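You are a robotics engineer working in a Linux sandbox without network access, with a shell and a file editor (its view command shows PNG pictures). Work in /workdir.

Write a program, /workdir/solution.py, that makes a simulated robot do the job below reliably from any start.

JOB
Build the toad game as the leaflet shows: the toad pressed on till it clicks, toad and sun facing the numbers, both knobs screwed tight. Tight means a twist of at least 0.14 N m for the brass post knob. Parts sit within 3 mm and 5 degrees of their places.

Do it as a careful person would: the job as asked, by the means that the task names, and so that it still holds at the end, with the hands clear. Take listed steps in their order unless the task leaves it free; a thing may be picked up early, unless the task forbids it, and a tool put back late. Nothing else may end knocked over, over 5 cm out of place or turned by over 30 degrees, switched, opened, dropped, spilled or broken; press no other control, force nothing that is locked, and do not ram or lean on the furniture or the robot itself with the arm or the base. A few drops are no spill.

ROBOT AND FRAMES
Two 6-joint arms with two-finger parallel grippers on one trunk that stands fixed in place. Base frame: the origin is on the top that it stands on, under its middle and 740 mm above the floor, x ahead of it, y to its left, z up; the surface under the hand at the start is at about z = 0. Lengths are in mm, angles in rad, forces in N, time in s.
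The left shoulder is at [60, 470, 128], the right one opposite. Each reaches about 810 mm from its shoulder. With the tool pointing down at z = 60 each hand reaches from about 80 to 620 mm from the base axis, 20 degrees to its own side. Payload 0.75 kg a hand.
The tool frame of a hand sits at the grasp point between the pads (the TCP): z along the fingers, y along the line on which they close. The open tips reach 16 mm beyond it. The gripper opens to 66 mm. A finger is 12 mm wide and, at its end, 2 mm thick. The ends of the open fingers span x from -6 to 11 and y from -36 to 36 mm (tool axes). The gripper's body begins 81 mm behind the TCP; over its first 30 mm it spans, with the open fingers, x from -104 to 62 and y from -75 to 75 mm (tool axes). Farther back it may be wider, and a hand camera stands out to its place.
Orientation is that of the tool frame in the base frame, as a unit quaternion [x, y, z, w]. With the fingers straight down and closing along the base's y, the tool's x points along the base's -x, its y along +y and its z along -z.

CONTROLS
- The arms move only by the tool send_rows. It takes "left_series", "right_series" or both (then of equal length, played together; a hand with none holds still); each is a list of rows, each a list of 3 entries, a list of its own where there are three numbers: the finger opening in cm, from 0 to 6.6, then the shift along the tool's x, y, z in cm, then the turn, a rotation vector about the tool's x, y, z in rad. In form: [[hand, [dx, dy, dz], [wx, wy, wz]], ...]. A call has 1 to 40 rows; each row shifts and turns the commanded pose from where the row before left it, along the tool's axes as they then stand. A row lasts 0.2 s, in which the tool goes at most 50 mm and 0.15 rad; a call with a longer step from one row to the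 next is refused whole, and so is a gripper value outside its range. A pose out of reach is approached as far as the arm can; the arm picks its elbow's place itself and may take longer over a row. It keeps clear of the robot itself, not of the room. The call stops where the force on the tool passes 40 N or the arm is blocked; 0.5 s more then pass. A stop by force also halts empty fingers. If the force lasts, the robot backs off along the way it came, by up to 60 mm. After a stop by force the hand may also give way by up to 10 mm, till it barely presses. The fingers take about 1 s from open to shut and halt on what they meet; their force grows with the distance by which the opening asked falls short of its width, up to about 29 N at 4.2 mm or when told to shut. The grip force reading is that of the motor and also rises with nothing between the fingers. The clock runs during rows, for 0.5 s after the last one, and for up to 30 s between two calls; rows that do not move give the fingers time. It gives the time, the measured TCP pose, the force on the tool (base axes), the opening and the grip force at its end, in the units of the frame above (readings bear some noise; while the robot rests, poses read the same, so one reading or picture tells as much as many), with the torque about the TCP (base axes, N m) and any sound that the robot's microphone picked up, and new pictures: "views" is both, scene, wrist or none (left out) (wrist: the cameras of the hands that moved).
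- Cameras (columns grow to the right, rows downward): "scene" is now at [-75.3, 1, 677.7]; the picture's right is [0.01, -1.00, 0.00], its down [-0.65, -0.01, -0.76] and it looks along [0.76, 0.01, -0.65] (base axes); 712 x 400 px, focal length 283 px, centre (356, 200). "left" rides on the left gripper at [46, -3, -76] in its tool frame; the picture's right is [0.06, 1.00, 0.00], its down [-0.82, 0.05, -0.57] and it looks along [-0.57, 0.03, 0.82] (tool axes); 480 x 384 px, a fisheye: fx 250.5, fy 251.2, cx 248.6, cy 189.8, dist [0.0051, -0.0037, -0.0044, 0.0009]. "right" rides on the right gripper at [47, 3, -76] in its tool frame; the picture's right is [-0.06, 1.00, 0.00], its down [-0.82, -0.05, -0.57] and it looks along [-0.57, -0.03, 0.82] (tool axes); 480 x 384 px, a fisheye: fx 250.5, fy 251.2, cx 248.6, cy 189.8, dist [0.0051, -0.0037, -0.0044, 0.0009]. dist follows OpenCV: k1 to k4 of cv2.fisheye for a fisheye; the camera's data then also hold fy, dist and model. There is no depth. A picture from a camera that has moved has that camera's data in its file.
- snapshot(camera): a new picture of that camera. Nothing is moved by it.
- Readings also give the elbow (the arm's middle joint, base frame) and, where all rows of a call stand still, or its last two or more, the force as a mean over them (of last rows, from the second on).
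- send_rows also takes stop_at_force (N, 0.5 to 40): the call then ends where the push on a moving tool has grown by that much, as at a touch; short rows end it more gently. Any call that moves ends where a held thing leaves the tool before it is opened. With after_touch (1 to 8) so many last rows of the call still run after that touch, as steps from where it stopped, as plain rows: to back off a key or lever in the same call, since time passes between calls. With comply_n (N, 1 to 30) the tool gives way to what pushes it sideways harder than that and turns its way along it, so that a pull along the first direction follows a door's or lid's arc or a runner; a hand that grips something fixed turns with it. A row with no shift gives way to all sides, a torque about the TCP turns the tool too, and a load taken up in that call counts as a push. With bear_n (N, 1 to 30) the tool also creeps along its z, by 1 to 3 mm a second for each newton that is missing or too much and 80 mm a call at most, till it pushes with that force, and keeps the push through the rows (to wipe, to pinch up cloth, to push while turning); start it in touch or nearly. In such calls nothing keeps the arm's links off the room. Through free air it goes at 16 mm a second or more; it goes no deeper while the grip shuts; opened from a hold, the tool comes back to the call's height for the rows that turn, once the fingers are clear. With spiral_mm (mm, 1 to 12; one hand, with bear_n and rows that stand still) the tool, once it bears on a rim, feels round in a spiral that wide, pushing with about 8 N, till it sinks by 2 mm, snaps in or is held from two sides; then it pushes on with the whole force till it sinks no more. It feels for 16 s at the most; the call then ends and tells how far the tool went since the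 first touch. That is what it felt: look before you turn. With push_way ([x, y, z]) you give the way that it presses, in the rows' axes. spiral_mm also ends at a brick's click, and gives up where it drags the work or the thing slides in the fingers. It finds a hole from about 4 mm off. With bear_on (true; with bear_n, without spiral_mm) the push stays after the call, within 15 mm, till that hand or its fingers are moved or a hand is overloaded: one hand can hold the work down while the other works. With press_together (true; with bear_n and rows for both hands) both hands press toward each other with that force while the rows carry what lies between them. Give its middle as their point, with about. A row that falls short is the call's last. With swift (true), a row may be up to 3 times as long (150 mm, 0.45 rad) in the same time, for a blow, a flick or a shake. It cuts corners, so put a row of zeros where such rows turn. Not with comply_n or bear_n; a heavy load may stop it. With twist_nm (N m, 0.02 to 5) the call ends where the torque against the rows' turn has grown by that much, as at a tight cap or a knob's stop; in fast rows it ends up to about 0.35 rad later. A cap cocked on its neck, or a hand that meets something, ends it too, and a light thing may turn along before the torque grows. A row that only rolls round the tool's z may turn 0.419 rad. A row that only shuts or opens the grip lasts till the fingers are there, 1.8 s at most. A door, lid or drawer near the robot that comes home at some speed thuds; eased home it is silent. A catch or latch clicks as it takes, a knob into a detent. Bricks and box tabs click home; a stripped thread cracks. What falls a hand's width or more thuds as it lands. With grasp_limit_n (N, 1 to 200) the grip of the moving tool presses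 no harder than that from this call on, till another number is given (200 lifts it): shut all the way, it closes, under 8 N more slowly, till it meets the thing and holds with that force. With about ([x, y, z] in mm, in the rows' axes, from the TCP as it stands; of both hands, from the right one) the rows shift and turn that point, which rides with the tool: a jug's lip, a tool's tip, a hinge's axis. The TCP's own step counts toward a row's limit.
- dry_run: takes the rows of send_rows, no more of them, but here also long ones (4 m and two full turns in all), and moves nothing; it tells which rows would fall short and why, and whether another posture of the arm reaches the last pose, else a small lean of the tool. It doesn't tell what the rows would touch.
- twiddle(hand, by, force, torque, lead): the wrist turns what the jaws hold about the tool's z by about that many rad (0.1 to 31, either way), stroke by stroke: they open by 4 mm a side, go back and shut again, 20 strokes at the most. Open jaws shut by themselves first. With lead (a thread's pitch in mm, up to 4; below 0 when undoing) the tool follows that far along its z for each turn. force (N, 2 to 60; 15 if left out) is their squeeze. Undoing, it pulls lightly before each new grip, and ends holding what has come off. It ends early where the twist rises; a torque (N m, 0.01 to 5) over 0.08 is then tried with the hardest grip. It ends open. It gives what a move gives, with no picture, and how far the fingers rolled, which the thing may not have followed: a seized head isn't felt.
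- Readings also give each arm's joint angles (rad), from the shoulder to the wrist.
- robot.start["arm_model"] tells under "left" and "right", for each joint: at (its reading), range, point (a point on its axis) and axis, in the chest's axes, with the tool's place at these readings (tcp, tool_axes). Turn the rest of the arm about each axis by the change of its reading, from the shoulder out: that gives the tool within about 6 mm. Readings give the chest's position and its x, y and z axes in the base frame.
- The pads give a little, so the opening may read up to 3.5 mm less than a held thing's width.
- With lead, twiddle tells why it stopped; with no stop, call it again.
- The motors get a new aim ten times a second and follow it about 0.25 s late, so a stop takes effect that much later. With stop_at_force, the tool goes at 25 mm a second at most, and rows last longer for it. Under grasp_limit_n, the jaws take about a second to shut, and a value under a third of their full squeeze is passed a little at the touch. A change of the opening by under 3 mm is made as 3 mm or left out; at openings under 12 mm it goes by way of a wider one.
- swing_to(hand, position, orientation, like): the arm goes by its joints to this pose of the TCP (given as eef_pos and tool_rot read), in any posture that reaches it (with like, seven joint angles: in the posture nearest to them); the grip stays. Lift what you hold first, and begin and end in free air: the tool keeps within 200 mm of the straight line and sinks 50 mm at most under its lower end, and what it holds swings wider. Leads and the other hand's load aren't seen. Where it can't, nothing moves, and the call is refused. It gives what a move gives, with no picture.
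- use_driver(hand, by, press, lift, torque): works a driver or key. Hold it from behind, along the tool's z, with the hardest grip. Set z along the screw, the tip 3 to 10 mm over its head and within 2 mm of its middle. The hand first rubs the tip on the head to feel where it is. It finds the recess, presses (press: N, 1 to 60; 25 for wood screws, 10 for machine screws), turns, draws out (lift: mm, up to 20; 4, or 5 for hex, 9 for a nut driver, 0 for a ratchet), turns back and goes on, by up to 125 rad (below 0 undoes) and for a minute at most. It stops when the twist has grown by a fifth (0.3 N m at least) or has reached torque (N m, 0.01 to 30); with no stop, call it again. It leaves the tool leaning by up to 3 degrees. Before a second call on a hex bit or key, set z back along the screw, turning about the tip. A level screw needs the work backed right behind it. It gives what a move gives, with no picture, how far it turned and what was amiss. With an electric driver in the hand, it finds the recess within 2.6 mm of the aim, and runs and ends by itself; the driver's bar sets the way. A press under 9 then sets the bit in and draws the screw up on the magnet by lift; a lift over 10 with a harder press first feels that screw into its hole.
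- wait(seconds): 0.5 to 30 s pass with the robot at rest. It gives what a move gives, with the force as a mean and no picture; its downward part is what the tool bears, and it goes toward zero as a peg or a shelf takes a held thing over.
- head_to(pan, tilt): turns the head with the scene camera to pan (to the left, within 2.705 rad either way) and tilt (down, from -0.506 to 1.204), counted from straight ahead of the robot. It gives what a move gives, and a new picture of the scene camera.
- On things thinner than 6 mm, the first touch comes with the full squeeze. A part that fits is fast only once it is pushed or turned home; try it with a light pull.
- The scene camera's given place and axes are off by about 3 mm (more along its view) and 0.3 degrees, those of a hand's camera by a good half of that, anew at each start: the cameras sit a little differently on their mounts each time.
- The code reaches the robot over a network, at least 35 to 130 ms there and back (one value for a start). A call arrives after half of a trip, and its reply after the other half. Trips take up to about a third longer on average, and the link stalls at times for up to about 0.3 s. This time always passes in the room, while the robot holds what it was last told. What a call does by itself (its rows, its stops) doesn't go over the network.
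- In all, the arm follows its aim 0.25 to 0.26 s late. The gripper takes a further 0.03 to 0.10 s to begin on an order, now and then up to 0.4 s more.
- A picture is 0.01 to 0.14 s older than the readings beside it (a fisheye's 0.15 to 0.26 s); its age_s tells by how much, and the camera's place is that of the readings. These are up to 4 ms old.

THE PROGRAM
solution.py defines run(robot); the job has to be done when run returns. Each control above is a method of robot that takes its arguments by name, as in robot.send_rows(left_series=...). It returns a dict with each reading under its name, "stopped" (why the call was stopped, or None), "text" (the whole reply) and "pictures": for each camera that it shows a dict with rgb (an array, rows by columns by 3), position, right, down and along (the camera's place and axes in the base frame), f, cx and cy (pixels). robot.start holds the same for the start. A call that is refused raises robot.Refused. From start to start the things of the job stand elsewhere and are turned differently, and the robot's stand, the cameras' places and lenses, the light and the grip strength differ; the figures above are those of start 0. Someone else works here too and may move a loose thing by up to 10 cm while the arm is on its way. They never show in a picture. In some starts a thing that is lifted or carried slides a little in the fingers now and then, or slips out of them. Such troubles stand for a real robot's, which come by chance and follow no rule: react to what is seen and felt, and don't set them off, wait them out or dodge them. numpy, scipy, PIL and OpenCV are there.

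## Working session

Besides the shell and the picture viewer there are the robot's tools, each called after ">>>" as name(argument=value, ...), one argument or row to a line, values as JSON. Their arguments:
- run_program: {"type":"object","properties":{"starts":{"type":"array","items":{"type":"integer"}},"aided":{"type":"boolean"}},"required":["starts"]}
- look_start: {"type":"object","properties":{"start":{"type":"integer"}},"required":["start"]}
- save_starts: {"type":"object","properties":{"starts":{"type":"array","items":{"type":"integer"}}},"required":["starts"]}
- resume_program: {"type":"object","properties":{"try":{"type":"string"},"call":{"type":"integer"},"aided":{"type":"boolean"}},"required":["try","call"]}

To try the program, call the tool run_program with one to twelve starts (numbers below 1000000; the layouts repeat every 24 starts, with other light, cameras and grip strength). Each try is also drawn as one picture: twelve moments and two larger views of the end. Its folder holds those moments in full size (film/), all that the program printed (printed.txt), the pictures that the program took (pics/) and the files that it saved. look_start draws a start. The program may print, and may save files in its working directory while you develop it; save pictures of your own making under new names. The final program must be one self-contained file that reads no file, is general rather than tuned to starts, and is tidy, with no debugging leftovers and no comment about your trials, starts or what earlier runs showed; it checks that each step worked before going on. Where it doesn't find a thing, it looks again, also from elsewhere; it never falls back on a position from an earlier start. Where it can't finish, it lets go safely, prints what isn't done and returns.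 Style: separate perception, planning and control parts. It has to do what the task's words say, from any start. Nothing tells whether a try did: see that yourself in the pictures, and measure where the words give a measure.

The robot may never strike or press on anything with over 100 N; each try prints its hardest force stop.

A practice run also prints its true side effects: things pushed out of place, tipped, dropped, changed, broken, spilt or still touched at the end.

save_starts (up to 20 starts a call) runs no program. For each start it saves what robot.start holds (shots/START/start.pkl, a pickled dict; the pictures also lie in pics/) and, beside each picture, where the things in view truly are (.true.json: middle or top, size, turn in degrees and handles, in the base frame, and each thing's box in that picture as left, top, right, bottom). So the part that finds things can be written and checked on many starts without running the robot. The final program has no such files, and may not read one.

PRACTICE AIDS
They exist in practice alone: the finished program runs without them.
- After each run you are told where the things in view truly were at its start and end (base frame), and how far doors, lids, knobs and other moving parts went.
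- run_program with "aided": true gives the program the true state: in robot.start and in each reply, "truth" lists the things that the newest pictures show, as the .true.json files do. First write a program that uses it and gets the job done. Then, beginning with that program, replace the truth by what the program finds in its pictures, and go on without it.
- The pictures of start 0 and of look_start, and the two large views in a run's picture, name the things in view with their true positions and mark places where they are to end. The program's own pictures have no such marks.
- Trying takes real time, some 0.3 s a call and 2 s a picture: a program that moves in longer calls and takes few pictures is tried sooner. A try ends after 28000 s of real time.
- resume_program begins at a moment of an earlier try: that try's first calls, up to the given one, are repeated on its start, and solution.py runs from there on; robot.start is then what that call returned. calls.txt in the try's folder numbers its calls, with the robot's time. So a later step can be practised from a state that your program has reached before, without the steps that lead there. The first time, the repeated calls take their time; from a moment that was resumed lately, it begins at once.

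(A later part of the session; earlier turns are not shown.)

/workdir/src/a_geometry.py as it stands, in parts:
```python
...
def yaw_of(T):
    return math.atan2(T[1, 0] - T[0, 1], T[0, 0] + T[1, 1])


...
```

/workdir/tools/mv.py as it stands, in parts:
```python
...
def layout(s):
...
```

```bash
cd /workdir; cat src/d_scene.py src/e_kinematics.py; cat tools/mv.py; cat tools/dev.py; cat tools/t8.py
```

```text
TABLE_X, TABLE_Y = (250.0, 760.0), (-620.0, 620.0)
FLAT = ((30, 30, 0.05), (0.02, 0.02, 15))
RESTING = ((8, 8, 1.0), (1.0, 1.0, 10))
TUMBLED = (8, 10)
DRIFT = (2.0, 0.5)


class Thing:
    """A thing of the job; its link leads from what carries it: the base, the cabinet or a hand."""

    def __init__(self, kind, T):
        self.kind, self.shape = kind, SHAPES[kind]
        self.link, self.carrier = Link(T), None

    @property
    def chain(self):
        return ([] if self.carrier is None else self.carrier.chain) + [self.link]

    @property
    def T(self):
        return chain_pose(self.chain)

    def pass_to(self, carrier):
        self.link.set(self.T if carrier is None else inv(carrier.T) @ self.T)
        self.carrier = carrier


def flat_poses(xs, ys, step, yaws, z=0.0):
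    """Upright poses on a grid."""
    places = np.array(list(itertools.product(np.arange(xs[0], xs[1] + 1e-6, step), np.arange(ys[0], ys[1] + 1e-6, step), [z])))
    poses = np.tile(turn(EZ, yaws), (len(places), 1, 1))
    poses[:, :3, 3] = np.repeat(places, len(yaws), axis=0)
    return poses


def angles(step_deg, low_deg=0, high_deg=359.9):
    return np.arange(low_deg, high_deg + 1e-6, step_deg) * DEG


class Scene:
    """What is known of the things on the table."""

    def __init__(self):
        self.things = []

    def all(self, *kinds):
        return [thing for thing in self.things if thing.kind in kinds]

    def one(self, kind):
        return self.all(kind)[0]

    def ground(self, points):
        """The height of the flat surface that lies on top at each point."""
        heights = np.zeros(len(points))
        for thing in self.all("board tray", "deck tray", "cabinet", "deck"):
            if not isinstance(thing.carrier, Arm):
                local, slab = apply(inv(thing.T), points), thing.shape.solids[0].corners
                over = np.all(np.abs(local[:, :2]) < slab[:, :2].max(0), axis=1)
                heights[over] = np.maximum(heights[over], thing.T[2, 3] + slab[:, 2].max())
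        return heights

    def balance(self, view):
        """Takes the colour of the bare table as the picture's white, if enough of it shows."""
        points = flat_poses((100, 690), (-560, 560), 16, [0.0], 0.5)[:, :3, 3]
        colours = lookup(view.picture.rgb, view.pixels(points[view.in_sight(points)])).astype(float) + 2
        red, blue = np.log(colours[:, 0] / colours[:, 1]), np.log(colours[:, 2] / colours[:, 1])
        colours = colours[(np.abs(red - 0.11) < 0.14) & (np.abs(blue + 0.22) < 0.14) & (colours[:, 1] > 80)]
        if len(colours) < 25:
            return False
        view.picture.white = np.median(colours / colours[:, 1:2], axis=0) * np.percentile(colours[:, 1], 60)
        return True

    @staticmethod
    def evidence(views, thing):
        """How well the views bear out a thing's pose: shares of its edges and of its colours."""
        matches = [EdgeMatch(view, thing) for view in views]
        for match in matches:
            match.seek(2)
        shares, areas = np.transpose([view.colour_share(thing) for view in views])
        return support(matches), shares @ areas / (areas.sum() + 5) if thing.kind not in ("bridge", "leaflet") else 1.0

    def locate(self, thing, views, poses, looseness, keep=4):
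        """Puts a thing at the best of many poses (base frame), fitted to the views; returns the evidence for it."""
        for view in views:
            view.items += [] if thing in view.items else [thing]
        back, trials = inv(chain_pose(thing.chain[:-1])), []
        for T in best_poses(views, thing, poses, keep):
            thing.link.set(back @ T)
            fit([(view, thing) for view in views], {thing.link: looseness}, COARSE_FIT[1:])
            trials.append((self.evidence(views, thing), thing.link.T))
        evidence, T = max(trials, key=lambda trial: trial[0][0] + 0.6 * trial[0][1])
        thing.link.set(T)
        return evidence
# =============================================================================
# PLANNING: kinematics, clearance and paths
# =============================================================================
def balls_along(start, end, radius):
    count = math.ceil(norm(np.subtract(end, start)) / (1.1 * radius)) + 1
    return [(*centre, radius) for centre in np.linspace(start, end, count)]


UPPER_BALLS = np.array(balls_along((0, 0, 70), (0, 0, 260), 25) + balls_along((10, 0, 295), UPPER_ARM, 38))
FOREARM_BALLS = np.array(balls_along((0, 0, 30), (0, 0, 60), 38) + balls_along((0, 0, 90), (0, 0, 180), 25)
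                         + balls_along((0, 0, 210), (0, 0, 300), 38))
BODY_BALLS = np.array(balls_along((0, 0, -170), (0, 0, -130), 38) + balls_along((3, -52, -97), (3, 52, -97), 29)
                      + [(-78, 0, -126, 34), (-48, 0, -126, 22), (50, 0, -79, 17), (32, 0, -82, 13)])
FINGER_BALLS = np.array([(x, 0.1 * (14 - z) + radius, z, radius) for z, xs, radius in (
    (14, (-4, 0.5, 5, 9.5), 1.8), (10, (-4, 1, 6, 10.5), 2.0), (5, (-3.5, 1.5, 6.5, 11), 2.5), (-1, (-3, 4.5, 12), 3.2),
    (-8, (-3, 4.5, 12), 4.0), (-16, (-5, 4, 13), 5.0), (-26, (-7, 4, 15), 6.2), (-38, (-10, 3, 16), 7.8),
    (-52, (-14, 3, 21), 9.5), (-68, (-7, 12), 11.5)) for x in xs])


def finger_balls(opening):
    return np.vstack([(FINGER_BALLS + (0, opening / 2, 0, 0)) * (1, side, 1, 1) for side in SIGNS])


@functools.cache
def shape_balls(shape):
    """Points of a shape's skin and edges, far enough apart to be few."""
    points = np.vstack([shape.corners, shape.point, shape.skin])
    _, first = np.unique(np.round(points / max(7.0, shape.radius / 7)), axis=0, return_index=True)
    return np.c_[points[first], np.zeros(len(first))]


class Figure:
    """An arm as balls: links and body with a safety margin, fingers at an opening, and what they hold."""
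    LINK_MARGIN, BODY_MARGIN = 8.0, 3.0

    def __init__(self, linkage, opening, load=None, grip=None):
        self.linkage = linkage
        hand = [BODY_BALLS + (0, 0, 0, self.BODY_MARGIN), finger_balls(opening)]
        if load is not None:
            balls = shape_balls(load)
            hand.append(np.c_[apply(grip, balls[:, :3]), balls[:, 3]])
        margin = (0, 0, 0, self.LINK_MARGIN)
        self.groups = {1: UPPER_BALLS + margin, 2: FOREARM_BALLS + margin, 6: np.vstack(hand)}
        self.radii = np.concatenate([balls[:, 3] for balls in self.groups.values()])

    def centres(self, q):
        frames = self.linkage.frames(q)
        return np.concatenate([apply(frames[k], balls[:, :3]) for k, balls in self.groups.items()], axis=-2)


class Obstacles:
    """The table, shapes at poses as their boxes, and balls."""
    FAR = 40.0

    def __init__(self, placed, balls=None):
        self.groups = [(inv(T), shape, inv(shape.box_poses)) for shape, T in placed]
        self.balls = balls

    def gaps(self, centres, radii):
        """The free space round each ball, told up to FAR."""
        points, radii = centres.reshape(-1, 3), np.broadcast_to(radii, centres.shape[:-1]).ravel()
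        gaps = np.minimum(points[:, 2] - radii, self.FAR)
        for back, shape, box_backs in self.groups:
            local = apply(back, points)
            outside = np.maximum(np.maximum(shape.low - local, local - shape.high), 0)
            near = np.flatnonzero(np.linalg.norm(outside, axis=1) - radii < gaps)
            if len(near):
                beyond = np.abs(apply(box_backs, local[near])) - shape.box_halves[:, None]
                distance = np.linalg.norm(np.maximum(beyond, 0), axis=2) + np.minimum(beyond.max(2), 0)
                gaps[near] = np.minimum(gaps[near], distance.min(0) - radii[near])
        if self.balls is not None:
            gaps = np.minimum(gaps, (cdist(points, self.balls[:, :3]) - self.balls[:, 3]).min(1) - radii)
        return gaps.reshape(centres.shape[:-1])

    def clearance(self, figure, qs):
        """The least free space round the figure in each posture; -inf for a posture that is nan."""
        qs = np.atleast_2d(qs)
        least = np.full(len(qs), -np.inf)
        valid = np.flatnonzero(np.isfinite(qs).all(1))
        for k in range(0, len(valid), 64):
            batch = valid[k:k + 64]
            least[batch] = self.gaps(figure.centres(qs[batch]), figure.radii).min(1)
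        return least


def joint_distance(a, b):
    """About how far the arm's farthest point travels between two postures."""
    return np.linalg.norm((a - b) * JOINT_WEIGHT, axis=-1)


def joint_line(a, b, spacing=10.0):
    return np.linspace(a, b, math.ceil(joint_distance(a, b) / spacing) + 2)


def plan_path(figure, obstacles, start, goal, margin=16.0, rounds=400):
    """Postures from start to goal between which straight joint moves are free; None if none are found.

    The margin fades in from what the two ends have themselves.
    """
    at_start, at_goal = np.minimum(obstacles.clearance(figure, np.array([start, goal])) - 1.0, margin)

    def free(a, b):
        line = joint_line(a, b)
        needed = np.minimum(margin, np.minimum(at_start + 0.12 * joint_distance(line, start), at_goal + 0.12 * joint_distance(line, goal)))
        return all(np.all(obstacles.clearance(figure, line[k::step]) >= needed[k::step]) for k, step in ((2, 4), (0, 4), (1, 2)))

    def raised(q):
        postures = figure.linkage.joints(np.array([moved(figure.linkage.tool(q), h * EZ) for h in (40, 80, 130)]))
        return [p for p in (*postures, q - (0, 0.12, 0, 0, 0, 0), q - (0, 0.3, 0, 0, 0, 0)) if np.isfinite(p).all()]

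    if free(start, goal):
        return [start, goal]
    random = np.random.default_rng(0)
    trees = [[[start]], [[goal]]]
    seeds = [q for pair in itertools.zip_longest(raised(start), raised(goal)) for q in pair if q is not None]
    for k in range(rounds):
        spread = np.array([0.3, 0.25, 0.3, 0.4, 0.3, 0.5]) * (1 + k / 100)
        sample = start + random.random() * (goal - start) + spread * random.normal(size=6) - (0, 0.25, 0, 0, 0, 0)
        sample = seeds[k] if k < len(seeds) else np.clip(sample, JOINT_LOW, JOINT_HIGH)
        if obstacles.clearance(figure, sample)[0] < min(margin, max(at_start, at_goal)):
            continue
        branches = []
        for tree in trees:
            nearest = sorted(tree, key=lambda branch: joint_distance(branch[-1], sample))[:2]
            branches.append(next((branch + [sample] for branch in nearest if free(branch[-1], sample)), None))
            tree += [branches[-1]] if branches[-1] else []
        if all(branches):
            path, k = branches[0] + branches[1][-2::-1], 0
            while k < len(path) - 2:
                if free(path[k], path[k + 2]):
                    del path[k + 1]
                else:
                    k += 1
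            return path
    return None
import sys,pickle,json,glob
for _f in sorted(glob.glob('/workdir/src/*.py')): exec(compile(open(_f).read(),_f,'exec'))
np.set_printoptions(suppress=True,precision=2,linewidth=200)
def tool_of(st,h): return pose(Rotation.from_quat(st[h+'_tool_rot']).as_matrix(),st[h+'_eef_pos'])
def draw(view,s=2,rot=True,gamma=0.75,roi=None,items=None,col=(0,255,255)):
    im=(255*(view.picture.rgb[:,:,::-1]/255.)**gamma).astype(np.uint8)
    im=cv2.resize(im,None,fx=s,fy=s,interpolation=cv2.INTER_CUBIC)
    for it in items or view.items:
        if not it.weight and items is None: continue
        idx,_=view.edges(it)
        for u in view.pixels(apply(it.T,it.shape.point[idx])):
            x,y=np.round((u+0.5)*s-0.5).astype(int)
            if 0<=x<im.shape[1]-1 and 0<=y<im.shape[0]-1: im[y:y+1+(s>3),x:x+1+(s>3)]=col
    if roi is not None:
        x,y,w,h=[int(v) for v in roi]; o=np.zeros((h*s,w*s,3),np.uint8); x=max(x,0);y=max(y,0); c=im[y*s:(y+h)*s,x*s:(x+w)*s]; o[:c.shape[0],:c.shape[1]]=c; im=o
    return im[::-1,::-1].copy() if rot else im
def montage(ims,cols,f='/workdir/view/a.png',labels=None):
    h=max(i.shape[0] for i in ims); w=max(i.shape[1] for i in ims); rows=(len(ims)+cols-1)//cols
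    M=np.zeros((rows*h,cols*w,3),np.uint8)
    for k,i in enumerate(ims):
        M[k//cols*h:k//cols*h+i.shape[0],k%cols*w:k%cols*w+i.shape[1]]=i
        if labels: cv2.putText(M,str(labels[k]),(k%cols*w+4,k//cols*h+14),cv2.FONT_HERSHEY_SIMPLEX,0.5,(0,255,0),1)
    cv2.imwrite(f,M)
def pnp(pic,T0,obj,px):
    from scipy.optimize import least_squares
    f=lambda s:(pic.project(apply(inv(T0@step_pose(s)),obj))-px).ravel()
    r=least_squares(f,np.zeros(6),x_scale=[1,1,1,.01,.01,.01]); return T0@step_pose(r.x),r.fun
def onplane(pic,T,px,axis,val):
    r=pic.rays(px)@T[:3,:3].T; t=(val-T[axis,3])/r[...,axis]; return T[:3,3]+t[...,None]*r
def edge_maps(pic):
    g=cv2.GaussianBlur(pic.tone,(0,0),0.7)
    gx,gy=cv2.Sobel(g,cv2.CV_32F,1,0,scale=1/8),cv2.Sobel(g,cv2.CV_32F,0,1,scale=1/8)
    xx,xy,yy=(gx*gx).mean(2),(gx*gy).mean(2),(gy*gy).mean(2)
    m2=xx+yy; ang=0.5*np.arctan2(2*xy,xx-yy); st=m2/(m2+0.012**2)
    out=[]
    for k in range(8):
        r=(st*np.cos(ang-k*np.pi/8)**8).astype(np.float32)
        out.append(cv2.GaussianBlur(r,(0,0),1.2)-cv2.GaussianBlur(r,(0,0),6))
    return np.array(out)
def rot_search(view,link,rng=7,top=5):
    pic=view.picture; M=edge_maps(pic); P=[];D=[];W=[]
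    for it in view.items:
        if not it.weight: continue
        idx,span=view.edges(it); Tc=inv(view.T)@it.T
        P.append(apply(Tc,it.shape.point[idx])); D.append(it.shape.direction[idx]@Tc[:3,:3].T); W.append(span)
    P,D,W=np.vstack(P),np.vstack(D),np.concatenate(W)
    k=np.random.default_rng(0).choice(len(P),300,p=W/W.sum()); P,D=P[k],D[k]
    t=pic.project(P+D)-pic.project(P); b=np.round((np.arctan2(t[:,1],t[:,0])+np.pi/2)/(np.pi/8)).astype(int)%8
    a=np.arange(-rng,rng+.1,0.5)*DEG; c=np.arange(-rng,rng+.1,1.5)*DEG
    G=np.array(list(itertools.product(a,a,c))); Rs=Rotation.from_rotvec(G).as_matrix()
    u=pic.project(np.einsum('nj,kji->kni',P,Rs)).round().astype(int)
    sc=M[b,np.clip(u[...,1],0,pic.height-1),np.clip(u[...,0],0,pic.width-1)].mean(1).reshape(len(a),len(a),len(c))
    pk=np.flatnonzero(sc==ndimage.maximum_filter(sc,3)); pk=pk[np.argsort(-sc.ravel()[pk])[:top]]
    T0=link.T.copy(); cam=view.T; best=None
    for k in pk:
        link.T=cam@pose(Rs[k])@inv(cam)@T0
        ms=fit([view],(4,3,2,1.2,0.8)); s=np.mean([m.support() for m in ms])
        if best is None or s>best[0]: best=(s,link.T.copy())
    link.T=best[1]; return best[0]
def finger_mask(pic):
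    rgb=cv2.GaussianBlur(pic.rgb,(0,0),1.2).astype(float); mx=rgb.max(2); mn=rgb.min(2)
    m=((mx<95)&((mx-mn)<0.22*mx+3)).astype(np.uint8)
    m=cv2.morphologyEx(m,cv2.MORPH_OPEN,np.ones((5,5),np.uint8))
    n,lab=cv2.connectedComponents(m); keep=np.isin(lab,[lab[340,60],lab[340,430],lab[250,100],lab[250,390]])&(lab>0)
    return keep.astype(np.uint8)
def common_mask(pics):
    m=np.mean([finger_mask(p) for p in pics],0)>0.6
    return cv2.dilate(m.astype(np.uint8),np.ones((7,7),np.uint8))
def bundle(V,build,P,free,spreads,extra=(),verbose=True):
    """joint fit of links and of shape parameters; build(P)->Shape replaces the shape of items whose .tag is set"""
    chains=[v.chain for v in V]+[i.chain for v in V for i in v.items]
    links=list(dict.fromkeys(l for c in chains for l in c if not l.fixed)); col={l:6*k for k,l in enumerate(links)}; n=6*len(links); N=n+len(free)
    from scipy.spatial import cKDTree
    for sp in spreads:
        sh=build(P); Dp=[]
        for k in free:
            Q=dict(P); Q[k]+=0.01; s2=build(Q); d,j=cKDTree(s2.point).query(sh.point)
            dd=(s2.point[j]-sh.point)/0.01; dd[d>0.05]=0; Dp.append(dd)
        Dp=np.array(Dp)
        H=np.zeros((N,N)); g=np.zeros(N); H[n:,n:]=np.eye(len(free))/9
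        for l,k in col.items(): H[k:k+6,k:k+6]=l.stiffness; g[k:k+6]=l.stiffness@step_between(l.T,l.prior)
        ee=[]
        for v in V:
            for it in v.items:
                if getattr(it,'tag',0): it.shape=sh
        for v in V:
            for it in v.items:
                if not it.weight: continue
                m=EdgeMatch(v,it,math.ceil(2.5*sp)); miss,share,local=m.residuals(sp); cam=v.T
                if not len(miss): continue
                pull=np.einsum('ni,nij->nj',m.normal,v.picture.slopes(local))@cam[:3,:3].T
                J=np.zeros((len(miss),N)); link_slopes(it.chain,1,apply(cam,local),pull,col,J); link_slopes(v.chain,-1,apply(cam,local),pull,col,J)
                if getattr(it,'tag',0): J[:,n:]=np.einsum('knj,nj->nk',Dp[:,m.index],pull@it.T[:3,:3])
                W=J.T*(share*m.span*it.weight/(10*sp**2)); H+=W@J; g+=W@miss; ee.append((np.sqrt((share*miss**2).sum()/share.sum()),m.support()))
        C=np.linalg.inv(H); st=C@g
        for l,k in col.items(): l.T=l.T@step_pose(st[k:k+6])
        for k,d in zip(free,st[n:]): P[k]+=float(d)
    sh=build(P)
    for v in V:
        for it in v.items:
            if getattr(it,'tag',0): it.shape=sh
    if verbose: print('rms,support',np.mean(ee,0),' '.join('%s=%.2f(%.2f)'%(k,P[k],s) for k,s in zip(free,np.sqrt(np.diag(C)[n:]))))
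def gridded(pic,s=2,roi=None,gamma=0.5,step=20):
    x0,y0,w,h=roi or (0,0,pic.width,pic.height)
    im=(255*(pic.rgb[y0:y0+h,x0:x0+w,::-1]/255.)**gamma).astype(np.uint8); im=cv2.resize(im,None,fx=s,fy=s,interpolation=cv2.INTER_CUBIC)
    for x in range(-(-x0//step)*step,x0+w,step):
        cv2.putText(im,str(x),(int((x-x0+.5)*s)-10,10),0,0.33,(0,255,255),1)
        for y in range(-(-y0//step)*step,y0+h,step): cv2.circle(im,(int((x-x0+.5)*s),int((y-y0+.5)*s)),1,(0,0,255),-1)
    for y in range(-(-y0//step)*step,y0+h,step): cv2.putText(im,str(y),(0,int((y-y0+.5)*s)+4),0,0.33,(0,255,255),1)
    return im
def rectify(v,T,a,b,axes='xz',at=0.0,s=4,gamma=.7,step=10):
    A,B=np.meshgrid(np.arange(a[0],a[1],1/s),np.arange(b[1],b[0],-1/s)); P=np.full(A.shape+(3,),float(at)); P[...,'xyz'.index(axes[0])]=A; P[...,'xyz'.index(axes[1])]=B
    im=cv2.remap(v.picture.rgb[:,:,::-1].copy(),v.pixels(apply(T,P)).astype(np.float32),None,cv2.INTER_CUBIC); im=(255*(im/255.)**gamma).astype(np.uint8)
    for x in range(int(np.ceil(a[0]/step))*step,a[1],step):
        for y in range(int(np.ceil(b[0]/step))*step,b[1],step): cv2.circle(im,(int((x-a[0])*s),int((b[1]-y)*s)),2 if x%(5*step)==0 and y%(5*step)==0 else 1,(255,0,0) if x==0 or y==0 else (0,255,0),-1)
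    return im
KN={'toad game cabinet':'cabinet','cream sun board':'sun board','red side board':'side board','pale divider':'divider','green deck':'deck','yellow paddle wheel':'wheel','chrome bridge':'bridge','brass toad':'toad','brass post knob':'knob','toad game leaflet':'leaflet'}
def truth_poses(things):
    out=[]
    for t in things:
        k=KN.get(t['name']) or ('board tray' if t['centre'][1]>0 else 'deck tray'); sh=SHAPES[k]; c=t['centre']
        T=flat(c[0],c[1],t['yaw']*DEG,t['foot_top_z'][0])@shift(-sh.centre[0],-sh.centre[1])
        out.append((k,T,t['tilt']))
    return out
def layout(s):
    th={}
    for n in (s%24,s%24+24):
      for f in glob.glob(f'/workdir/shots/{n}/pics/000_*.true.json'):
        for t in json.load(open(f))['things']: th[(t['name'],tuple(t['centre']))]=t
    out=truth_poses(th.values()); ks=[o[0] for o in out]; get=lambda k:[o[1] for o in out if o[0]==k][0]
    if 'board tray' not in ks: out.append(('board tray',get('sun board')@shift(0,-122,-5),0))
    if 'deck tray' not in ks: out.append(('deck tray',get('deck')@shift(0,-50,-23),0))
    if 'leaflet' not in ks: out.append(('leaflet',flat(200,0,90*DEG),0))
    return out
import sys,pickle,time
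from kin import *
np.set_printoptions(suppress=True,precision=2,linewidth=200)
def pose(r,h): return np.array(r[h+'_eef_pos']),Rot.from_quat(r[h+'_tool_rot']).as_matrix()
def rv(R): return Rot.from_matrix(R).as_rotvec()
def mat(v): return Rot.from_rotvec(v).as_matrix()
class Dev:
    def __init__(s,robot):
        s.r=robot; s.last=robot.start; s.log=[]; s.grip={'left':6.6,'right':6.6}
        s.cmd={h:pose(robot.start,h) for h in SH}
    def note(s,r):
        if 't' in r: s.last=r
        return r
    def swing(s,h,p,R):
        q=ik(h,np.array(p,float),R)
        if q is None: print('no ik',h,np.round(p)); return None
        try: r=s.r.swing_to(hand=h,position=list(map(float,p)),orientation=Rot.from_matrix(R).as_quat().tolist(),like=np.insert(q,2,0).tolist())
        except s.r.Refused as e: print('refused',e); return None
        s.cmd[h]=(np.array(p,float),R)
        return s.note(r)
    def snap(s,c,tag=''):
        r=s.r.snapshot(camera=c); pic=r['pictures'][c]
        s.log.append(dict(cam=c,tag=tag,pic=pic,truth=r.get('truth'),state={k:v for k,v in s.last.items() if k not in('pictures','text','truth')}))
        return pic
    def rows(s,h,rows,**k):
        return s.note(s.r.send_rows(**{h+'_series':rows},**k))
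    def save(s): pickle.dump(s.log,open('log.pkl','wb'))
    def view(s,h,cam,tg,tag='',zmin=130,pitch=-0.15,rolls=(0,20,-20,45,-45,70,-70,90,-90,120,-120,150,-150,180),tz=-0.2):
        for roll in np.radians(rolls):
            p,R=look_pose(h,np.array(cam,float),tg,roll,pitch)
            q=ik(h,p,R,0.08)
            if q is not None and p[2]>zmin and R[2,2]<tz:
                if s.swing(h,p,R): return s.snap(h,tag)
                return None
        print('none',h,cam)
    def goto(s,h,p,R,step=20.,astep=0.1,grip=None,**k):
        p0,R0=s.cmd[h]; p=np.array(p,float)
        if grip is not None: s.grip[h]=grip
        w=rv(R0.T@R); n=int(max(1,np.ceil(np.linalg.norm(p-p0)/step),np.ceil(np.linalg.norm(w)/astep)))
        rows=[[s.grip[h],((R0@mat(w*i/n)).T@(p-p0)/n/10).tolist(),(w/n).tolist()] for i in range(n)]
        for i in range(0,n,40): r=s.rows(h,rows[i:i+40],**k)
        s.cmd[h]=(p,R)
        return r
    def hand(s,h,g,n=1,**k):
        s.grip[h]=g
        return s.rows(h,[[g,[0,0,0],[0,0,0]]]*n,**k)
    def show(s,tag,h):
        r=s.last; p,R=pose(r,h); print(tag,h,p,'err',p-s.cmd[h][0],np.degrees(rv(R@s.cmd[h][1].T)),'F',r[h+'_force'],'w',r[h+'_grip_width'],r[h+'_grip_force'],r['t'],r['stopped'])
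import time
exec(open('/workdir/tools/mv.py').read())
import kin
class Arm: pass
K={h:Linkage(kin.SH[h]) for h in kin.SH}
for s in range(int(sys.argv[1]),int(sys.argv[2])):
    t0=time.time()
    st=pickle.load(open(f'shots/{s}/start.pkl','rb')); p=Picture(st['pictures']['scene']); items=[]
    for h in K:
        f=K[h].frames(K[h].joints(tool_of(st,h),False)); items+=[Item(UPPER_ARM_SHAPE,[Link(f[1])]),Item(FOREARM_SHAPE,[Link(f[2])]),Item(hand_shape(66),[Link(f[6])])]
    v=View(p,[Link(p.reported)],items); sc=Scene(); sc.balance(v); lay=layout(s); out=[]
    def find(k,poses,per=2*math.pi,keep=4):
        th=Thing(k,np.eye(4)); e=sc.locate(th,[v],poses,FLAT,keep); sc.things.append(th)
        T=min([o[1] for o in lay if o[0]==k],key=lambda T:norm(T[:3,3]-th.T[:3,3])); d=th.T[:3,3]-T[:3,3]
        out.append('%s %.0f,%.0f,%.0f (%.2f %.2f)'%(k[:7],d[0],d[1],wrap(yaw_of(th.T)-yaw_of(T),per)/DEG,*e))
    find('cabinet',flat_poses((380,640),(-160,160),9,angles(5)),keep=6)
    find('deck',flat_poses((360,600),(-450,-150),8,angles(5),23))
    find('deck tray',sc.one('deck').T@flat_poses((-40,40),(-80,80),6,angles(3,-12,12),-23),math.pi)
    find('board tray',flat_poses((420,600),(180,420),8,angles(4,40,140)),math.pi)
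    find('leaflet',flat_poses((130,260),(-220,220),7,angles(3,60,120)))
    print(s,' | '.join(out),round(time.time()-t0,1),flush=True)
```

```bash
cd /workdir; ls start0/pics runs view | head -80; python3 -c "
import json
d=json.load(open('shots/0/pics/000_scene.true.json'))
for t in d['things']: print(t)
print([k for k in d])
"
```

```text
runs:
002_start1
004_start0
005_start22
006_start22
007_start22
008_start22
008_start46
008_start70
009_start22
009_start3

start0/pics:
000_left.json
000_left.png
000_right.json
000_right.png
000_scene.json
000_scene.png

view:
a.png
b.png
boardposes.pkl
cabp.json
cabposes.pkl
deckp.json
deckposes.pkl
m0.png
m1.png
masks22.pkl
{'name': 'toad game cabinet', 'centre': [525.0, 2.0, 59.0], 'size': [268.0, 220.0, 117.0], 'yaw': 90.0, 'tilt': 0, 'foot_top_z': [0.0, 117.0], 'box': [309, 192, 410, 268]}
{'name': 'cream sun board', 'centre': [357.0, 319.0, 58.0], 'size': [232.0, 6.0, 106.0], 'yaw': 83.0, 'tilt': 0, 'foot_top_z': [5.0, 111.0], 'box': [197, 259, 284, 290]}
{'name': 'red side board', 'centre': [402.0, 314.0, 32.0], 'size': [186.0, 6.0, 54.0], 'yaw': 83.0, 'tilt': 0, 'foot_top_z': [5.0, 59.0], 'box': [214, 257, 281, 274]}
{'name': 'red side board', 'centre': [448.0, 309.0, 32.0], 'size': [186.0, 6.0, 54.0], 'yaw': 83.0, 'tilt': 0, 'foot_top_z': [5.0, 59.0], 'box': [222, 244, 286, 261]}
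{'name': 'pale divider', 'centre': [494.0, 303.0, 28.0], 'size': [154.0, 6.0, 46.0], 'yaw': 83.0, 'tilt': 0, 'foot_top_z': [5.0, 51.0], 'box': [234, 232, 286, 248]}
{'name': 'pale divider', 'centre': [539.0, 298.0, 28.0], 'size': [154.0, 6.0, 46.0], 'yaw': 83.0, 'tilt': 0, 'foot_top_z': [5.0, 51.0], 'box': [241, 222, 291, 237]}
{'name': 'green deck', 'centre': [433.0, -282.0, 40.0], 'size': [218.0, 170.0, 34.0], 'yaw': 89.0, 'tilt': 0, 'foot_top_z': [23.0, 57.0], 'box': [418, 235, 509, 286]}
{'name': 'yellow paddle wheel', 'centre': [578.0, -283.0, 16.0], 'size': [62.0, 22.0, 22.0], 'yaw': 89.0, 'tilt': 0, 'foot_top_z': [5.0, 27.0]}
{'name': 'chrome bridge', 'centre': [585.0, 232.0, 23.0], 'size': [67.0, 15.0, 37.0], 'yaw': 83.0, 'tilt': 0, 'foot_top_z': [5.0, 42.0], 'box': [285, 215, 300, 227]}
{'name': 'chrome bridge', 'centre': [627.0, 351.0, 22.0], 'size': [67.0, 15.0, 37.0], 'yaw': -53.0, 'tilt': 6, 'foot_top_z': [0.0, 43.0], 'box': [248, 206, 265, 220]}
{'name': 'brass toad', 'centre': [582.0, -202.0, 34.0], 'size': [46.0, 52.0, 57.0], 'yaw': 89.0, 'tilt': 0, 'foot_top_z': [5.0, 62.0], 'box': [421, 218, 430, 232]}
{'name': 'brass post knob', 'centre': [498.0, -455.0, 9.0], 'size': [27.0, 27.0, 18.0], 'yaw': 142.0, 'tilt': 0, 'foot_top_z': [0.0, 19.0], 'box': [503, 241, 513, 250]}
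{'name': 'brass post knob', 'centre': [621.0, -445.0, 9.0], 'size': [27.0, 27.0, 18.0], 'yaw': -131.0, 'tilt': 0, 'foot_top_z': [0.0, 19.0], 'box': [487, 214, 495, 221]}
{'name': 'toad game leaflet', 'centre': [171.0, 116.0, 133.0], 'size': [420.0, 193.0, 265.0], 'yaw': 94.0, 'tilt': 0, 'foot_top_z': [0.0, 265.0], 'box': [138, 311, 426, 400]}
{'name': 'grey parts tray', 'centre': [483.0, -283.0, 12.0], 'size': [260.0, 300.0, 23.0], 'yaw': 89.0, 'tilt': 0, 'foot_top_z': [0.0, 23.0], 'box': [405, 216, 515, 295]}
{'name': 'grey parts tray', 'centre': [478.0, 305.0, 10.0], 'size': [260.0, 300.0, 19.0], 'yaw': 83.0, 'tilt': 0, 'foot_top_z': [0.0, 19.0], 'box': [194, 211, 313, 299]}
['time_s', 'things']
```

View /workdir/start0/pics/000_scene.png

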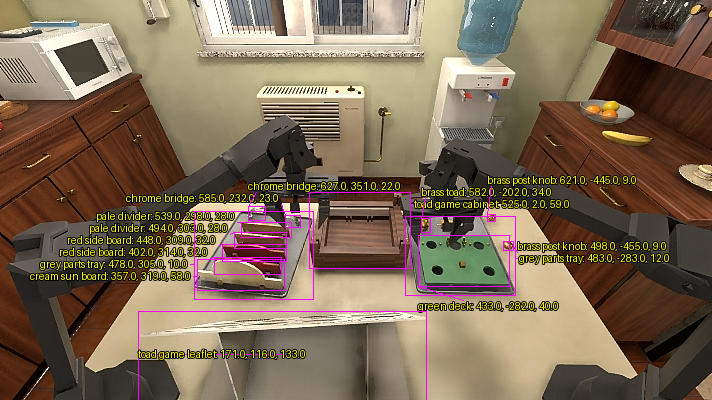

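```bash
cd /workdir; cat tools/kin.py; python3 - <<'E'
import pickle,numpy as np
np.set_printoptions(suppress=True,precision=4)
for s in (0,5,17):
    st=pickle.load(open(f'shots/{s}/start.pkl','rb'))
    if s==0:
        print(list(st)); 
        for j in st['arm_model']['left'].items(): print(j)
        print({k:v for k,v in st['pictures']['left'].items() if k!='rgb'})
    print(st['chest position'],st['chest axes'],st['head pan, tilt'])
E
cat tools/tab.py; python3 tools/tab.py | head -60
```

```text
import numpy as np
from scipy.spatial.transform import Rotation as Rot
def rz(a): c,s=np.cos(a),np.sin(a); return np.array([[c,-s,0],[s,c,0],[0,0,1.]])
def ry(a): c,s=np.cos(a),np.sin(a); return np.array([[c,0,s],[0,1,0],[-s,0,c]])
def rx(a): c,s=np.cos(a),np.sin(a); return np.array([[1,0,0],[0,c,-s],[0,s,c]])
SH={'left':np.array([60,470,128.]),'right':np.array([60,-470,128.])}
SG={'left':-1,'right':1}
LO=np.array([-3.054,-1.815,0.035,-3.054,-1.833,-3.054]);HI=np.array([3.054,1.222,3.107,3.054,2.199,3.054])
L1=np.hypot(300,60);A1=np.arctan2(60,300);L2=300.;L3=199.7
def fk(h,q):
    s=SG[h]; R0=rz(s*q[0]); R1=R0@ry(q[1]); e=SH[h]+R1@[60,0,300]
    R2=R1@ry(q[2]); w=e+R2[:,2]*L2
    R=R2@rz(s*q[3])@ry(q[4])@rz(s*q[5])
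    return w+R[:,2]*L3,R
def ik(h,p,R,margin=0.03):
    s=SG[h]; w=p-R[:,2]*L3-SH[h]; d=np.linalg.norm(w)
    c=(d*d-L1*L1-L2*L2)/(2*L1*L2)
    if abs(c)>1: return None
    b=np.arccos(c); hd=np.arctan2(w[1],w[0])
    a=np.arctan2(np.hypot(w[0],w[1]),w[2])-np.arctan2(L2*np.sin(b),L1+L2*np.cos(b))
    M=(rz(hd)@ry(a+b)).T@R
    q4=np.arccos(np.clip(M[2,2],-1,1)); q3=np.arctan2(M[1,2],M[0,2]); q5=np.arctan2(M[2,1],-M[2,0])
    q=np.array([s*hd,a-A1,b+A1,s*q3,q4,s*q5])
    if (q<LO+margin).any() or (q>HI-margin).any(): return None
    return q
RTC={'left':np.c_[[0.057,0.998,0],[-0.82,0.047,-0.571],[-0.57,0.033,0.821]],'right':np.c_[[-0.057,0.998,0],[-0.82,-0.047,-0.571],[-0.57,-0.033,0.821]]}
def look_pose(h,cam,target,roll,pitch=0.0):
    a=np.array(target,float)-cam; a/=np.linalg.norm(a)
    d=np.array([0,0,1.]) if abs(a[2])<0.99 else np.array([1.,0,0])
    d=d-a*(d@a); d/=np.linalg.norm(d)
    Rc=np.c_[np.cross(d,a),d,a]@rz(roll)@rx(pitch)
    R=Rot.from_matrix(Rc@RTC[h].T).as_matrix()
    return np.array(cam)-R@[46,0,-76],R
['stopped', 'text', 't', 'left_eef_pos', 'left_tool_rot', 'left_force', 'left_ft_torque', 'left_grip_width', 'left_grip_force', 'left_joint angles', 'left_elbow', 'right_eef_pos', 'right_tool_rot', 'right_force', 'right_ft_torque', 'right_grip_width', 'right_grip_force', 'right_joint angles', 'right_elbow', 'chest position', 'chest axes', 'head pan, tilt', 'pictures', 'arm_model']
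('at', [0.90862, 0.33545, 0.0, 0.96395, 0.0, 1.8579, 0.90321])
('range', [[-3.05433, 3.05433], [-1.81514, 1.22173], [0.0, 0.0], [0.03491, 3.10669], [-3.05433, 3.05433], [-1.8326, 2.19911], [-3.05433, 3.05433]])
('point', [[60.0, 470.0, -48.0], [60.0, 470.0, 0.0], [60.0, 470.0, 0.0], [155.3, 347.8, 263.7], [273.8, 195.8, 317.3], [333.0, 119.8, 344.1], [332.0, 121.1, 239.4]])
('axis', [[0.0, 0.0, -1.0], [0.7887, 0.6148, 0.0], [0.0, 0.0, 0.0], [0.7887, 0.6148, 0.0], [-0.5923, 0.7598, -0.268], [0.7887, 0.6148, 0.0], [0.0097, -0.0124, 0.9999]])
('slides', [False, False, False, False, False, False, False])
('tcp', [331.1, 122.3, 144.4])
('tool_axes', [[-0.9999, 0.0046, 0.009], [0.0047, 0.9999, 0.0124], [-0.0089, 0.0124, -0.9999]])
{'position': array([284.2, 118.9, 348.2]), 'right': array([-0.0569,  0.9983,  0.0122]), 'down': array([0.8213, 0.0398, 0.5691]), 'along': array([ 0.5677,  0.0424, -0.8222]), 'f': 250.5, 'cx': 248.6, 'cy': 189.8, 'fy': 251.2, 'dist': array([ 0.0051, -0.0037, -0.0044,  0.0009]), 'model': 'fisheye', 'age_s': 0.235}
[-0.1, 0.0, 128.1] [[1.0, 0.0004, 0.0], [-0.0004, 1.0, 0.0], [0.0, 0.0, 1.0]] [0.012, 0.705]
[-0.0, 0.2, 127.9] [[1.0, 0.0004, 0.0], [-0.0004, 1.0, 0.0], [0.0, 0.0, 1.0]] [-0.005, 0.829]
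[0.1, 0.0, 128.0] [[1.0, 0.0, 0.0], [0.0, 1.0, 0.0], [0.0, 0.0, 1.0]] [0.12, 0.674]
import json,pickle,sys
for s in range(int(sys.argv[1]),int(sys.argv[2])):
    th={}
    for c in ['scene','left','right']:
        for t in json.load(open(f'shots/{s}/pics/000_{c}.true.json'))['things']:
            th[(t['name'],tuple(t['centre']))]=t
    st=pickle.load(open(f'shots/{s}/start.pkl','rb'))
    print('==',s,st['left_eef_pos'],st['right_eef_pos'],st['head pan, tilt'],st['pictures']['scene']['position'],st['pictures']['scene']['f'],st['pictures']['left']['f'],st['arm_model']['left']['point'][1],st['chest position'])
    out=[]
    for k in sorted(th):
        t=th[k]
        out.append('%s%s y%d%s'%(t['name'].split()[-1][:5] if 'board' not in t['name'] else t['name'][:3],[int(x) for x in t['centre']],t['yaw'],(' T%d'%t['tilt'] if t['tilt'] else '')))
    print('; '.join(out).replace(', ',','))Traceback (most recent call last):
  File "/workdir/tools/tab.py", line 2, in <module>
    for s in range(int(sys.argv[1]),int(sys.argv[2])):
                       ~~~~~~~~^^^
IndexError: list index out of range
```

```bash
cd /workdir; cat solution.py; cat tools/t6.py; head -c 1500 runs/009_start22/printed.txt
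```

```text
import sys; sys.path.insert(0,'/workdir/tools')
from dev import *
def run(robot):
    D=Dev(robot); log=[]
    print({k:v for k,v in robot.start.items() if k.startswith('left')})
    posts={'left':[((430,300,230),0),((470,100,230),25)],'right':[((430,-300,230),0),((470,-100,230),25)]}
    rng=np.random.default_rng(1)
    for k in range(2):
        q0={}
        for h in SH:
            p,t=posts[h][k]; R=ry(np.radians(180-t)); D.swing(h,p,R); q0[h]=ik(h,np.array(p,float),R)
        def go(dq,tag,n=0):
            S={}
            for h in SH:
                p,R=fk(h,q0[h]+dq); p0,R0=D.cmd[h]
                S[h+'_series']=[[6.6,(R0.T@(p-p0)/10).tolist(),rv(R0.T@R).tolist()]]+[[6.6,[0,0,0],[0,0,0]]]*n; D.cmd[h]=(p,R)
            r=D.note(robot.send_rows(**S)); rec(dq,tag,r)
        def rec(dq,tag,r): log.append(dict(k=k,tag=tag,t=r['t'],**{h:(q0[h]+dq,np.delete(r[h+'_joint angles'],2),r[h+'_eef_pos'],r[h+'_tool_rot'],r[h+'_force']) for h in SH}))
        amp=np.array([.03,.02,.025,.06,.04,.04]); sg=np.array([1,1,-1,1,1,1])
        for a in list(np.linspace(0,1,7))[1:]+list(np.linspace(1,-1,13))[1:]+list(np.linspace(-1,0,7))[1:]: go(amp*sg*a,'tri')
        dq=amp*sg*0.8; go(dq,'step')
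        for w in (.5,1,2,4,8): rec(dq,'wait',D.note(robot.wait(seconds=w)))
        for i in range(14):
            dq=amp*rng.uniform(-.7,.7,6); go(dq,'rand',i%2*2)
        for j in range(2):
            dq=amp*rng.uniform(-.5,.5,6); S={h+'_series':[] for h in SH}
            for a in [1,1,-.8,-.8,.6,.6,-.45,-.45,.3,.3,-.2,-.2,.1,.1,0]:
                for h in SH:
                    p,R=fk(h,q0[h]+dq+a*amp*sg*.6); p0,R0=D.cmd[h]; S[h+'_series'].append([6.6,(R0.T@(p-p0)/10).tolist(),rv(R0.T@R).tolist()]); D.cmd[h]=(p,R)
            rec(dq,'dither',D.note(robot.send_rows(**S)))
    pickle.dump(log,open('servo.pkl','wb'))
import time; t=time.time()
exec(open('/workdir/tools/mv.py').read()); print('load',time.time()-t)
for k,s in SHAPES.items(): print(k,len(s.solids),len(s.point),len(s.skin),len(shape_balls(s)))
import kin
K={h:Linkage(kin.SH[h]) for h in kin.SH}
q=np.array([.3,.2,1.2,.4,1.1,-.5]); print(K['left'].tool(q)[:3,3],kin.fk('left',q)[0],K['left'].joints(K['left'].tool(q)))
def face(z,tilt,flip,x=0,ax=0): return shift(x,0,z)@turn(EZ,ax)@turn(EY,math.pi+tilt)@turn(EZ,flip*math.pi)@shift(-3,0,-4)
G={'divider':[(32,0)],'deck':None,'toad':[(30,0),(30,math.pi/2)],'wheel':[(17,0)],'bridge':[(33,0)],'sun board':[(90,0)],'side board':[(40,0)],'knob':[(9,a) for a in np.arange(6)*math.pi/6]}
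OP={'divider':18,'deck':26,'toad':56,'wheel':34,'bridge':21,'sun board':18,'side board':18,'knob':36}
def grasps(k):
    tl=np.arange(-60,61,5)*DEG if k!='knob' else [0]
    if k=='deck': return [(abs(t),shift(0,30,0)@face(21,t,f,0,a)) for t in tl for f in (0,1) for a in (0,math.pi/2)]
    return [(abs(t),face(z,t,f,0,a)) for z,a in G[k] for t in tl for f in (0,1)]
HANDS={'divider':'ll','deck':'r','toad':'r','wheel':'r','bridge':'ll','sun board':'l','side board':'lr','knob':'lr'}
def study(lf,C):
    placed=[(SHAPES['leaflet'],lf),(SHAPES['cabinet'],C)]; out=[]
    for k,Ts in STEPS:
        for T,h in zip(Ts,HANDS[k]):
            K_=K['left' if h=='l' else 'right']; g=grasps(k); O=Obstacles(placed); F=Figure(K_,OP[k]); tools=C@T@np.array([x[1] for x in g]); up=tools.copy(); up[:,2,3]+=60 if k in('divider','sun board','side board') else 30
            F.groups[6]=F.groups[6][:len(BODY_BALLS)]; F.radii=np.concatenate([b[:,3] for b in F.groups.values()])
            c=np.minimum(O.clearance(F,K_.joints(tools)),O.clearance(F,K_.joints(up)))
            ok=c>3; out.append('%3d'%(min(x[0] for x,o in zip(g,ok) if o)/DEG) if ok.any() else ('  -' if c.max()==-np.inf else '%3d'%min(c.max(),-1)))
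            placed.append((SHAPES[k],C@T))
    return ' '.join(out)
if __name__=='__main__':
  print('            divL divR deck toad whl brL brR sun sideL sideR knL knR')
  for s in (0,11,12,18,10,5,19,7,22):
    lay=layout(s); lf=[o[1] for o in lay if o[0]=='leaflet'][0]; print(s,lf[:2,3],[o[1][1,3] for o in lay if 'tray' in o[0]])
    for x,y in ((410,0),(440,0),(470,0),(440,35),(440,-35)): print('  ',x,'%3d'%y,study(lf,flat(x,y,90*DEG)))
{'left_eef_pos': [327.5, 132.2, 266.4], 'left_tool_rot': [0.002, 1.0, 0.007, -0.005], 'left_force': [-0.6, -0.3, -0.8], 'left_ft_torque': [0.02, 0.0, -0.01], 'left_grip_width': 66.0, 'left_grip_force': 0.1, 'left_joint angles': [0.901, 0.286, 0.0, 1.059, 0.0, 1.813, 0.897], 'left_elbow': [147.9, 359.0, 399.0]}
```

```bash
cd /workdir; python3 - <<'E'
exec(open('tools/mv.py').read())
for s in range(24):
    lay=layout(s); g=lambda k:[o for o in lay if o[0]==k]
    P=lambda o:'%d,%d,%d/%d%s'%(*o[1][:3,3],yaw_of(o[1])/DEG,'T%d'%o[2] if o[2] else '')
    rel=lambda o,t:P((0,inv(g(t)[0][1])@o[1],o[2]))
    print(s,'cab',P(g('cabinet')[0]),'lf',P(g('leaflet')[0]),'L',P(g('board tray')[0]),'R',P(g('deck tray')[0]),'| toad',*map(P,g('toad')),'wh',*map(P,g('wheel')),'kn',*map(P,g('knob')),'br',*map(P,g('bridge')))
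    if s<3: print('    rel',[rel(o,'board tray') for k in('sun board','side board','divider','bridge') for o in g(k)],[rel(o,'deck tray') for k in ('deck','toad','wheel','knob') for o in g(k)])
E
```

```text
0 cab 525,2,0/90 lf 171,116,0/94 L 478,305,0/83 R 483,-283,0/89 | toad 580,-201,5/89 wh 578,-283,5/89 kn 498,-455,0/142 621,-445,0/-131 br 585,232,5/83 627,351,0/-53T6
    rel ['0,121,5/0', '0,76,5/0', '0,30,5/0', '0,-16,5/0', '0,-61,5/0', '-59,-115,5/0', '63,-142,0/-136T6'] ['0,50,23/0', '82,-96,5/0', '1,-94,5/0', '-171,-17,0/53', '-159,-140,0/140']
1 cab 514,-56,0/-85 lf 194,-53,0/83 L 519,255,0/90 R 520,-345,0/90 | toad 617,-263,5/90 wh 641,-325,5/19 kn 590,-445,5/90 511,-503,0/-95 511,-502,0/-95 br 635,195,5/90 688,287,0/79
    rel ['0,122,5/0', '0,75,5/0', '0,29,5/0', '0,-16,5/0', '0,-62,5/0', '-60,-115,5/0', '32,-168,0/-11'] ['0,49,23/0', '82,-97,5/0', '20,-121,5/-71', '-100,-70,5/0', '-158,8,0/175', '-157,8,0/175']
2 cab 575,-43,0/-158 lf 226,-128,0/80 L 520,255,0/90 R 522,-341,0/90 | toad 619,-259,5/90 wh 531,-499,0/0 kn 652,-502,0/-54 612,-354,5/178 br 635,195,5/90 634,328,5/-157
    rel ['0,122,5/0', '0,76,5/0', '0,30,5/0', '0,-16,5/0', '0,-62,5/0', '-60,-115,5/0', '73,-114,5/113'] ['0,49,23/0', '82,-97,5/0', '-158,-9,0/-90', '-161,-130,0/-144', '-13,-90,5/88']
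3 cab 524,-44,0/80 lf 202,-52,0/91 L 520,257,0/92 R 520,-345,0/90 | toad 617,-263,5/90 wh 636,-505,0/-24 kn 590,-445,5/90 633,-337,5/-85 br 637,201,5/92 633,338,5/96
4 cab 577,58,0/-85 lf 195,38,0/79 L 520,355,0/90 R 520,-245,0/90 | toad 617,-163,5/90 wh 616,-283,5/-71 kn 590,-345,5/90 539,-396,0/-7 br 635,295,5/90 716,344,-1/75T94 717,344,-1/75T94
5 cab 453,65,0/93 lf 211,11,0/92 L 520,355,0/90 R 497,-244,0/90 | toad 594,-162,5/90 wh 582,-292,5/-94 581,-292,5/-94 kn 638,-403,0/88 498,-403,0/123 638,-404,0/88 497,-403,0/123 br 635,295,5/90 678,381,0/144T6
6 cab 470,69,0/12 lf 191,23,0/88 L 520,355,0/90 R 517,-235,0/88 | toad 616,-155,5/88 wh 615,-269,5/-78 kn 584,-337,5/88 594,-401,0/84 593,-401,0/84 br 635,295,5/90 676,433,0/-132T6
7 cab 555,-2,0/160 lf 201,-95,0/94 L 520,305,0/90 R 506,-281,0/90 | toad 602,-199,5/90 wh 632,-341,5/-59 kn 576,-381,5/90 516,-442,0/95 br 635,245,5/90 681,400,0/-90
8 cab 452,-42,0/-159 lf 163,-29,0/90 L 470,255,0/90 R 470,-345,0/90 | toad 567,-263,5/90 wh 585,-323,5/151 kn 497,-503,0/-28 br 585,195,5/90 628,336,0/-37T6
9 cab 480,73,0/-178 lf 194,-55,0/96 L 526,373,0/86 R 544,-235,0/87 | toad 645,-157,5/87 wh 639,-240,5/87 kn 637,-400,0/-13 465,-403,0/-165 br 637,304,5/86 643,450,5/-124
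10 cab 471,37,0/177 lf 200,82,0/94 L 534,332,0/84 R 496,-233,0/88 | toad 596,-153,5/88 wh 594,-278,5/-179 kn 613,-404,0/81 560,-404,0/16 br 641,259,5/84 678,342,0/-24T6
11 cab 434,6,0/91 lf 174,124,0/92 L 470,305,0/90 R 479,-281,0/89 | toad 577,-200,5/89 wh 596,-449,0/43 kn 505,-447,0/88 589,-309,5/-49 br 585,245,5/90 635,278,0/105
12 cab 463,-3,0/85 lf 185,119,0/86 L 502,307,0/86 R 470,-295,0/90 | toad 567,-213,5/90 wh 579,-264,5/-2 kn 525,-452,0/25 561,-340,5/108 524,-452,0/25 br 614,241,5/86 622,361,5/86
13 cab 473,-73,0/175 lf 196,-2,0/93 L 520,255,0/90 R 540,-344,0/90 | toad 636,-261,5/90 wh 655,-344,5/-114 kn 611,-503,0/105 655,-408,5/90 br 635,195,5/90 683,314,0/1T6
14 cab 524,-57,0/-171 lf 181,-12,0/91 L 480,259,0/86 R 470,-345,0/90 | toad 567,-263,5/90 wh 554,-368,5/7 kn 468,-504,0/12 581,-496,0/-163 br 591,192,5/86 599,286,5/-39
15 cab 483,47,0/16 lf 200,-38,0/92 L 526,354,0/91 R 520,-245,0/90 | toad 617,-163,5/90 wh 540,-397,0/18 kn 590,-345,5/90 608,-293,5/55 br 643,296,5/91 691,374,0/177T6
16 cab 531,70,0/-1 lf 198,65,0/89 L 521,388,0/72 R 518,-236,0/87 | toad 619,-158,5/87 wh 600,-215,5/-23 kn 460,-401,0/-141 591,-400,0/-40 br 613,297,5/72 634,372,5/140
17 cab 566,-36,0/174 lf 182,-37,0/87 L 530,247,0/89 R 511,-347,0/82 | toad 618,-278,5/82 wh 605,-360,5/82 kn 567,-422,5/-90 616,-427,5/82 br 645,186,5/89 672,302,0/44T6
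18 cab 554,50,0/84 lf 196,96,0/95 L 531,359,0/91 R 499,-280,0/100 | toad 581,-183,5/100 wh 587,-299,5/-171 kn 585,-367,5/100 643,-365,5/-85 br 648,301,5/91 646,421,5/91
19 cab 541,-39,0/-165 lf 188,-158,0/88 L 519,255,0/90 R 497,-339,0/88 | toad 596,-260,5/88 wh kn 676,-505,0/-40 609,-408,5/88 br 635,195,5/90 635,315,5/90
20 cab 499,-9,0/-171 lf 187,9,0/91 L 513,286,0/89 R 470,-295,0/90 | toad 567,-213,5/90 wh 565,-295,5/90 kn 455,-453,0/107 584,-390,5/158 br 628,224,5/89 627,374,5/-142
21 cab 500,-20,0/171 lf 182,-92,0/90 L 467,321,0/66 R 470,-295,0/90 | toad 567,-213,5/90 wh 463,-453,0/3 kn 567,-313,5/-20 585,-360,5/90 br 549,220,5/66 580,295,5/116
22 cab 449,-47,0/100 lf 200,-68,0/89 L 520,255,0/90 R 520,-345,0/90 | toad 617,-263,5/90 wh 636,-339,5/155 kn 519,-500,0/62 631,-398,5/178 br 635,195,5/90 656,340,0/176T6
23 cab 471,-44,0/166 lf 197,-9,0/91 L 520,262,0/87 R 520,-345,0/90 | toad 617,-263,5/90 wh 615,-345,5/90 kn 664,-503,0/135 585,-430,5/111 br 632,196,5/87 675,333,0/-56T6
```

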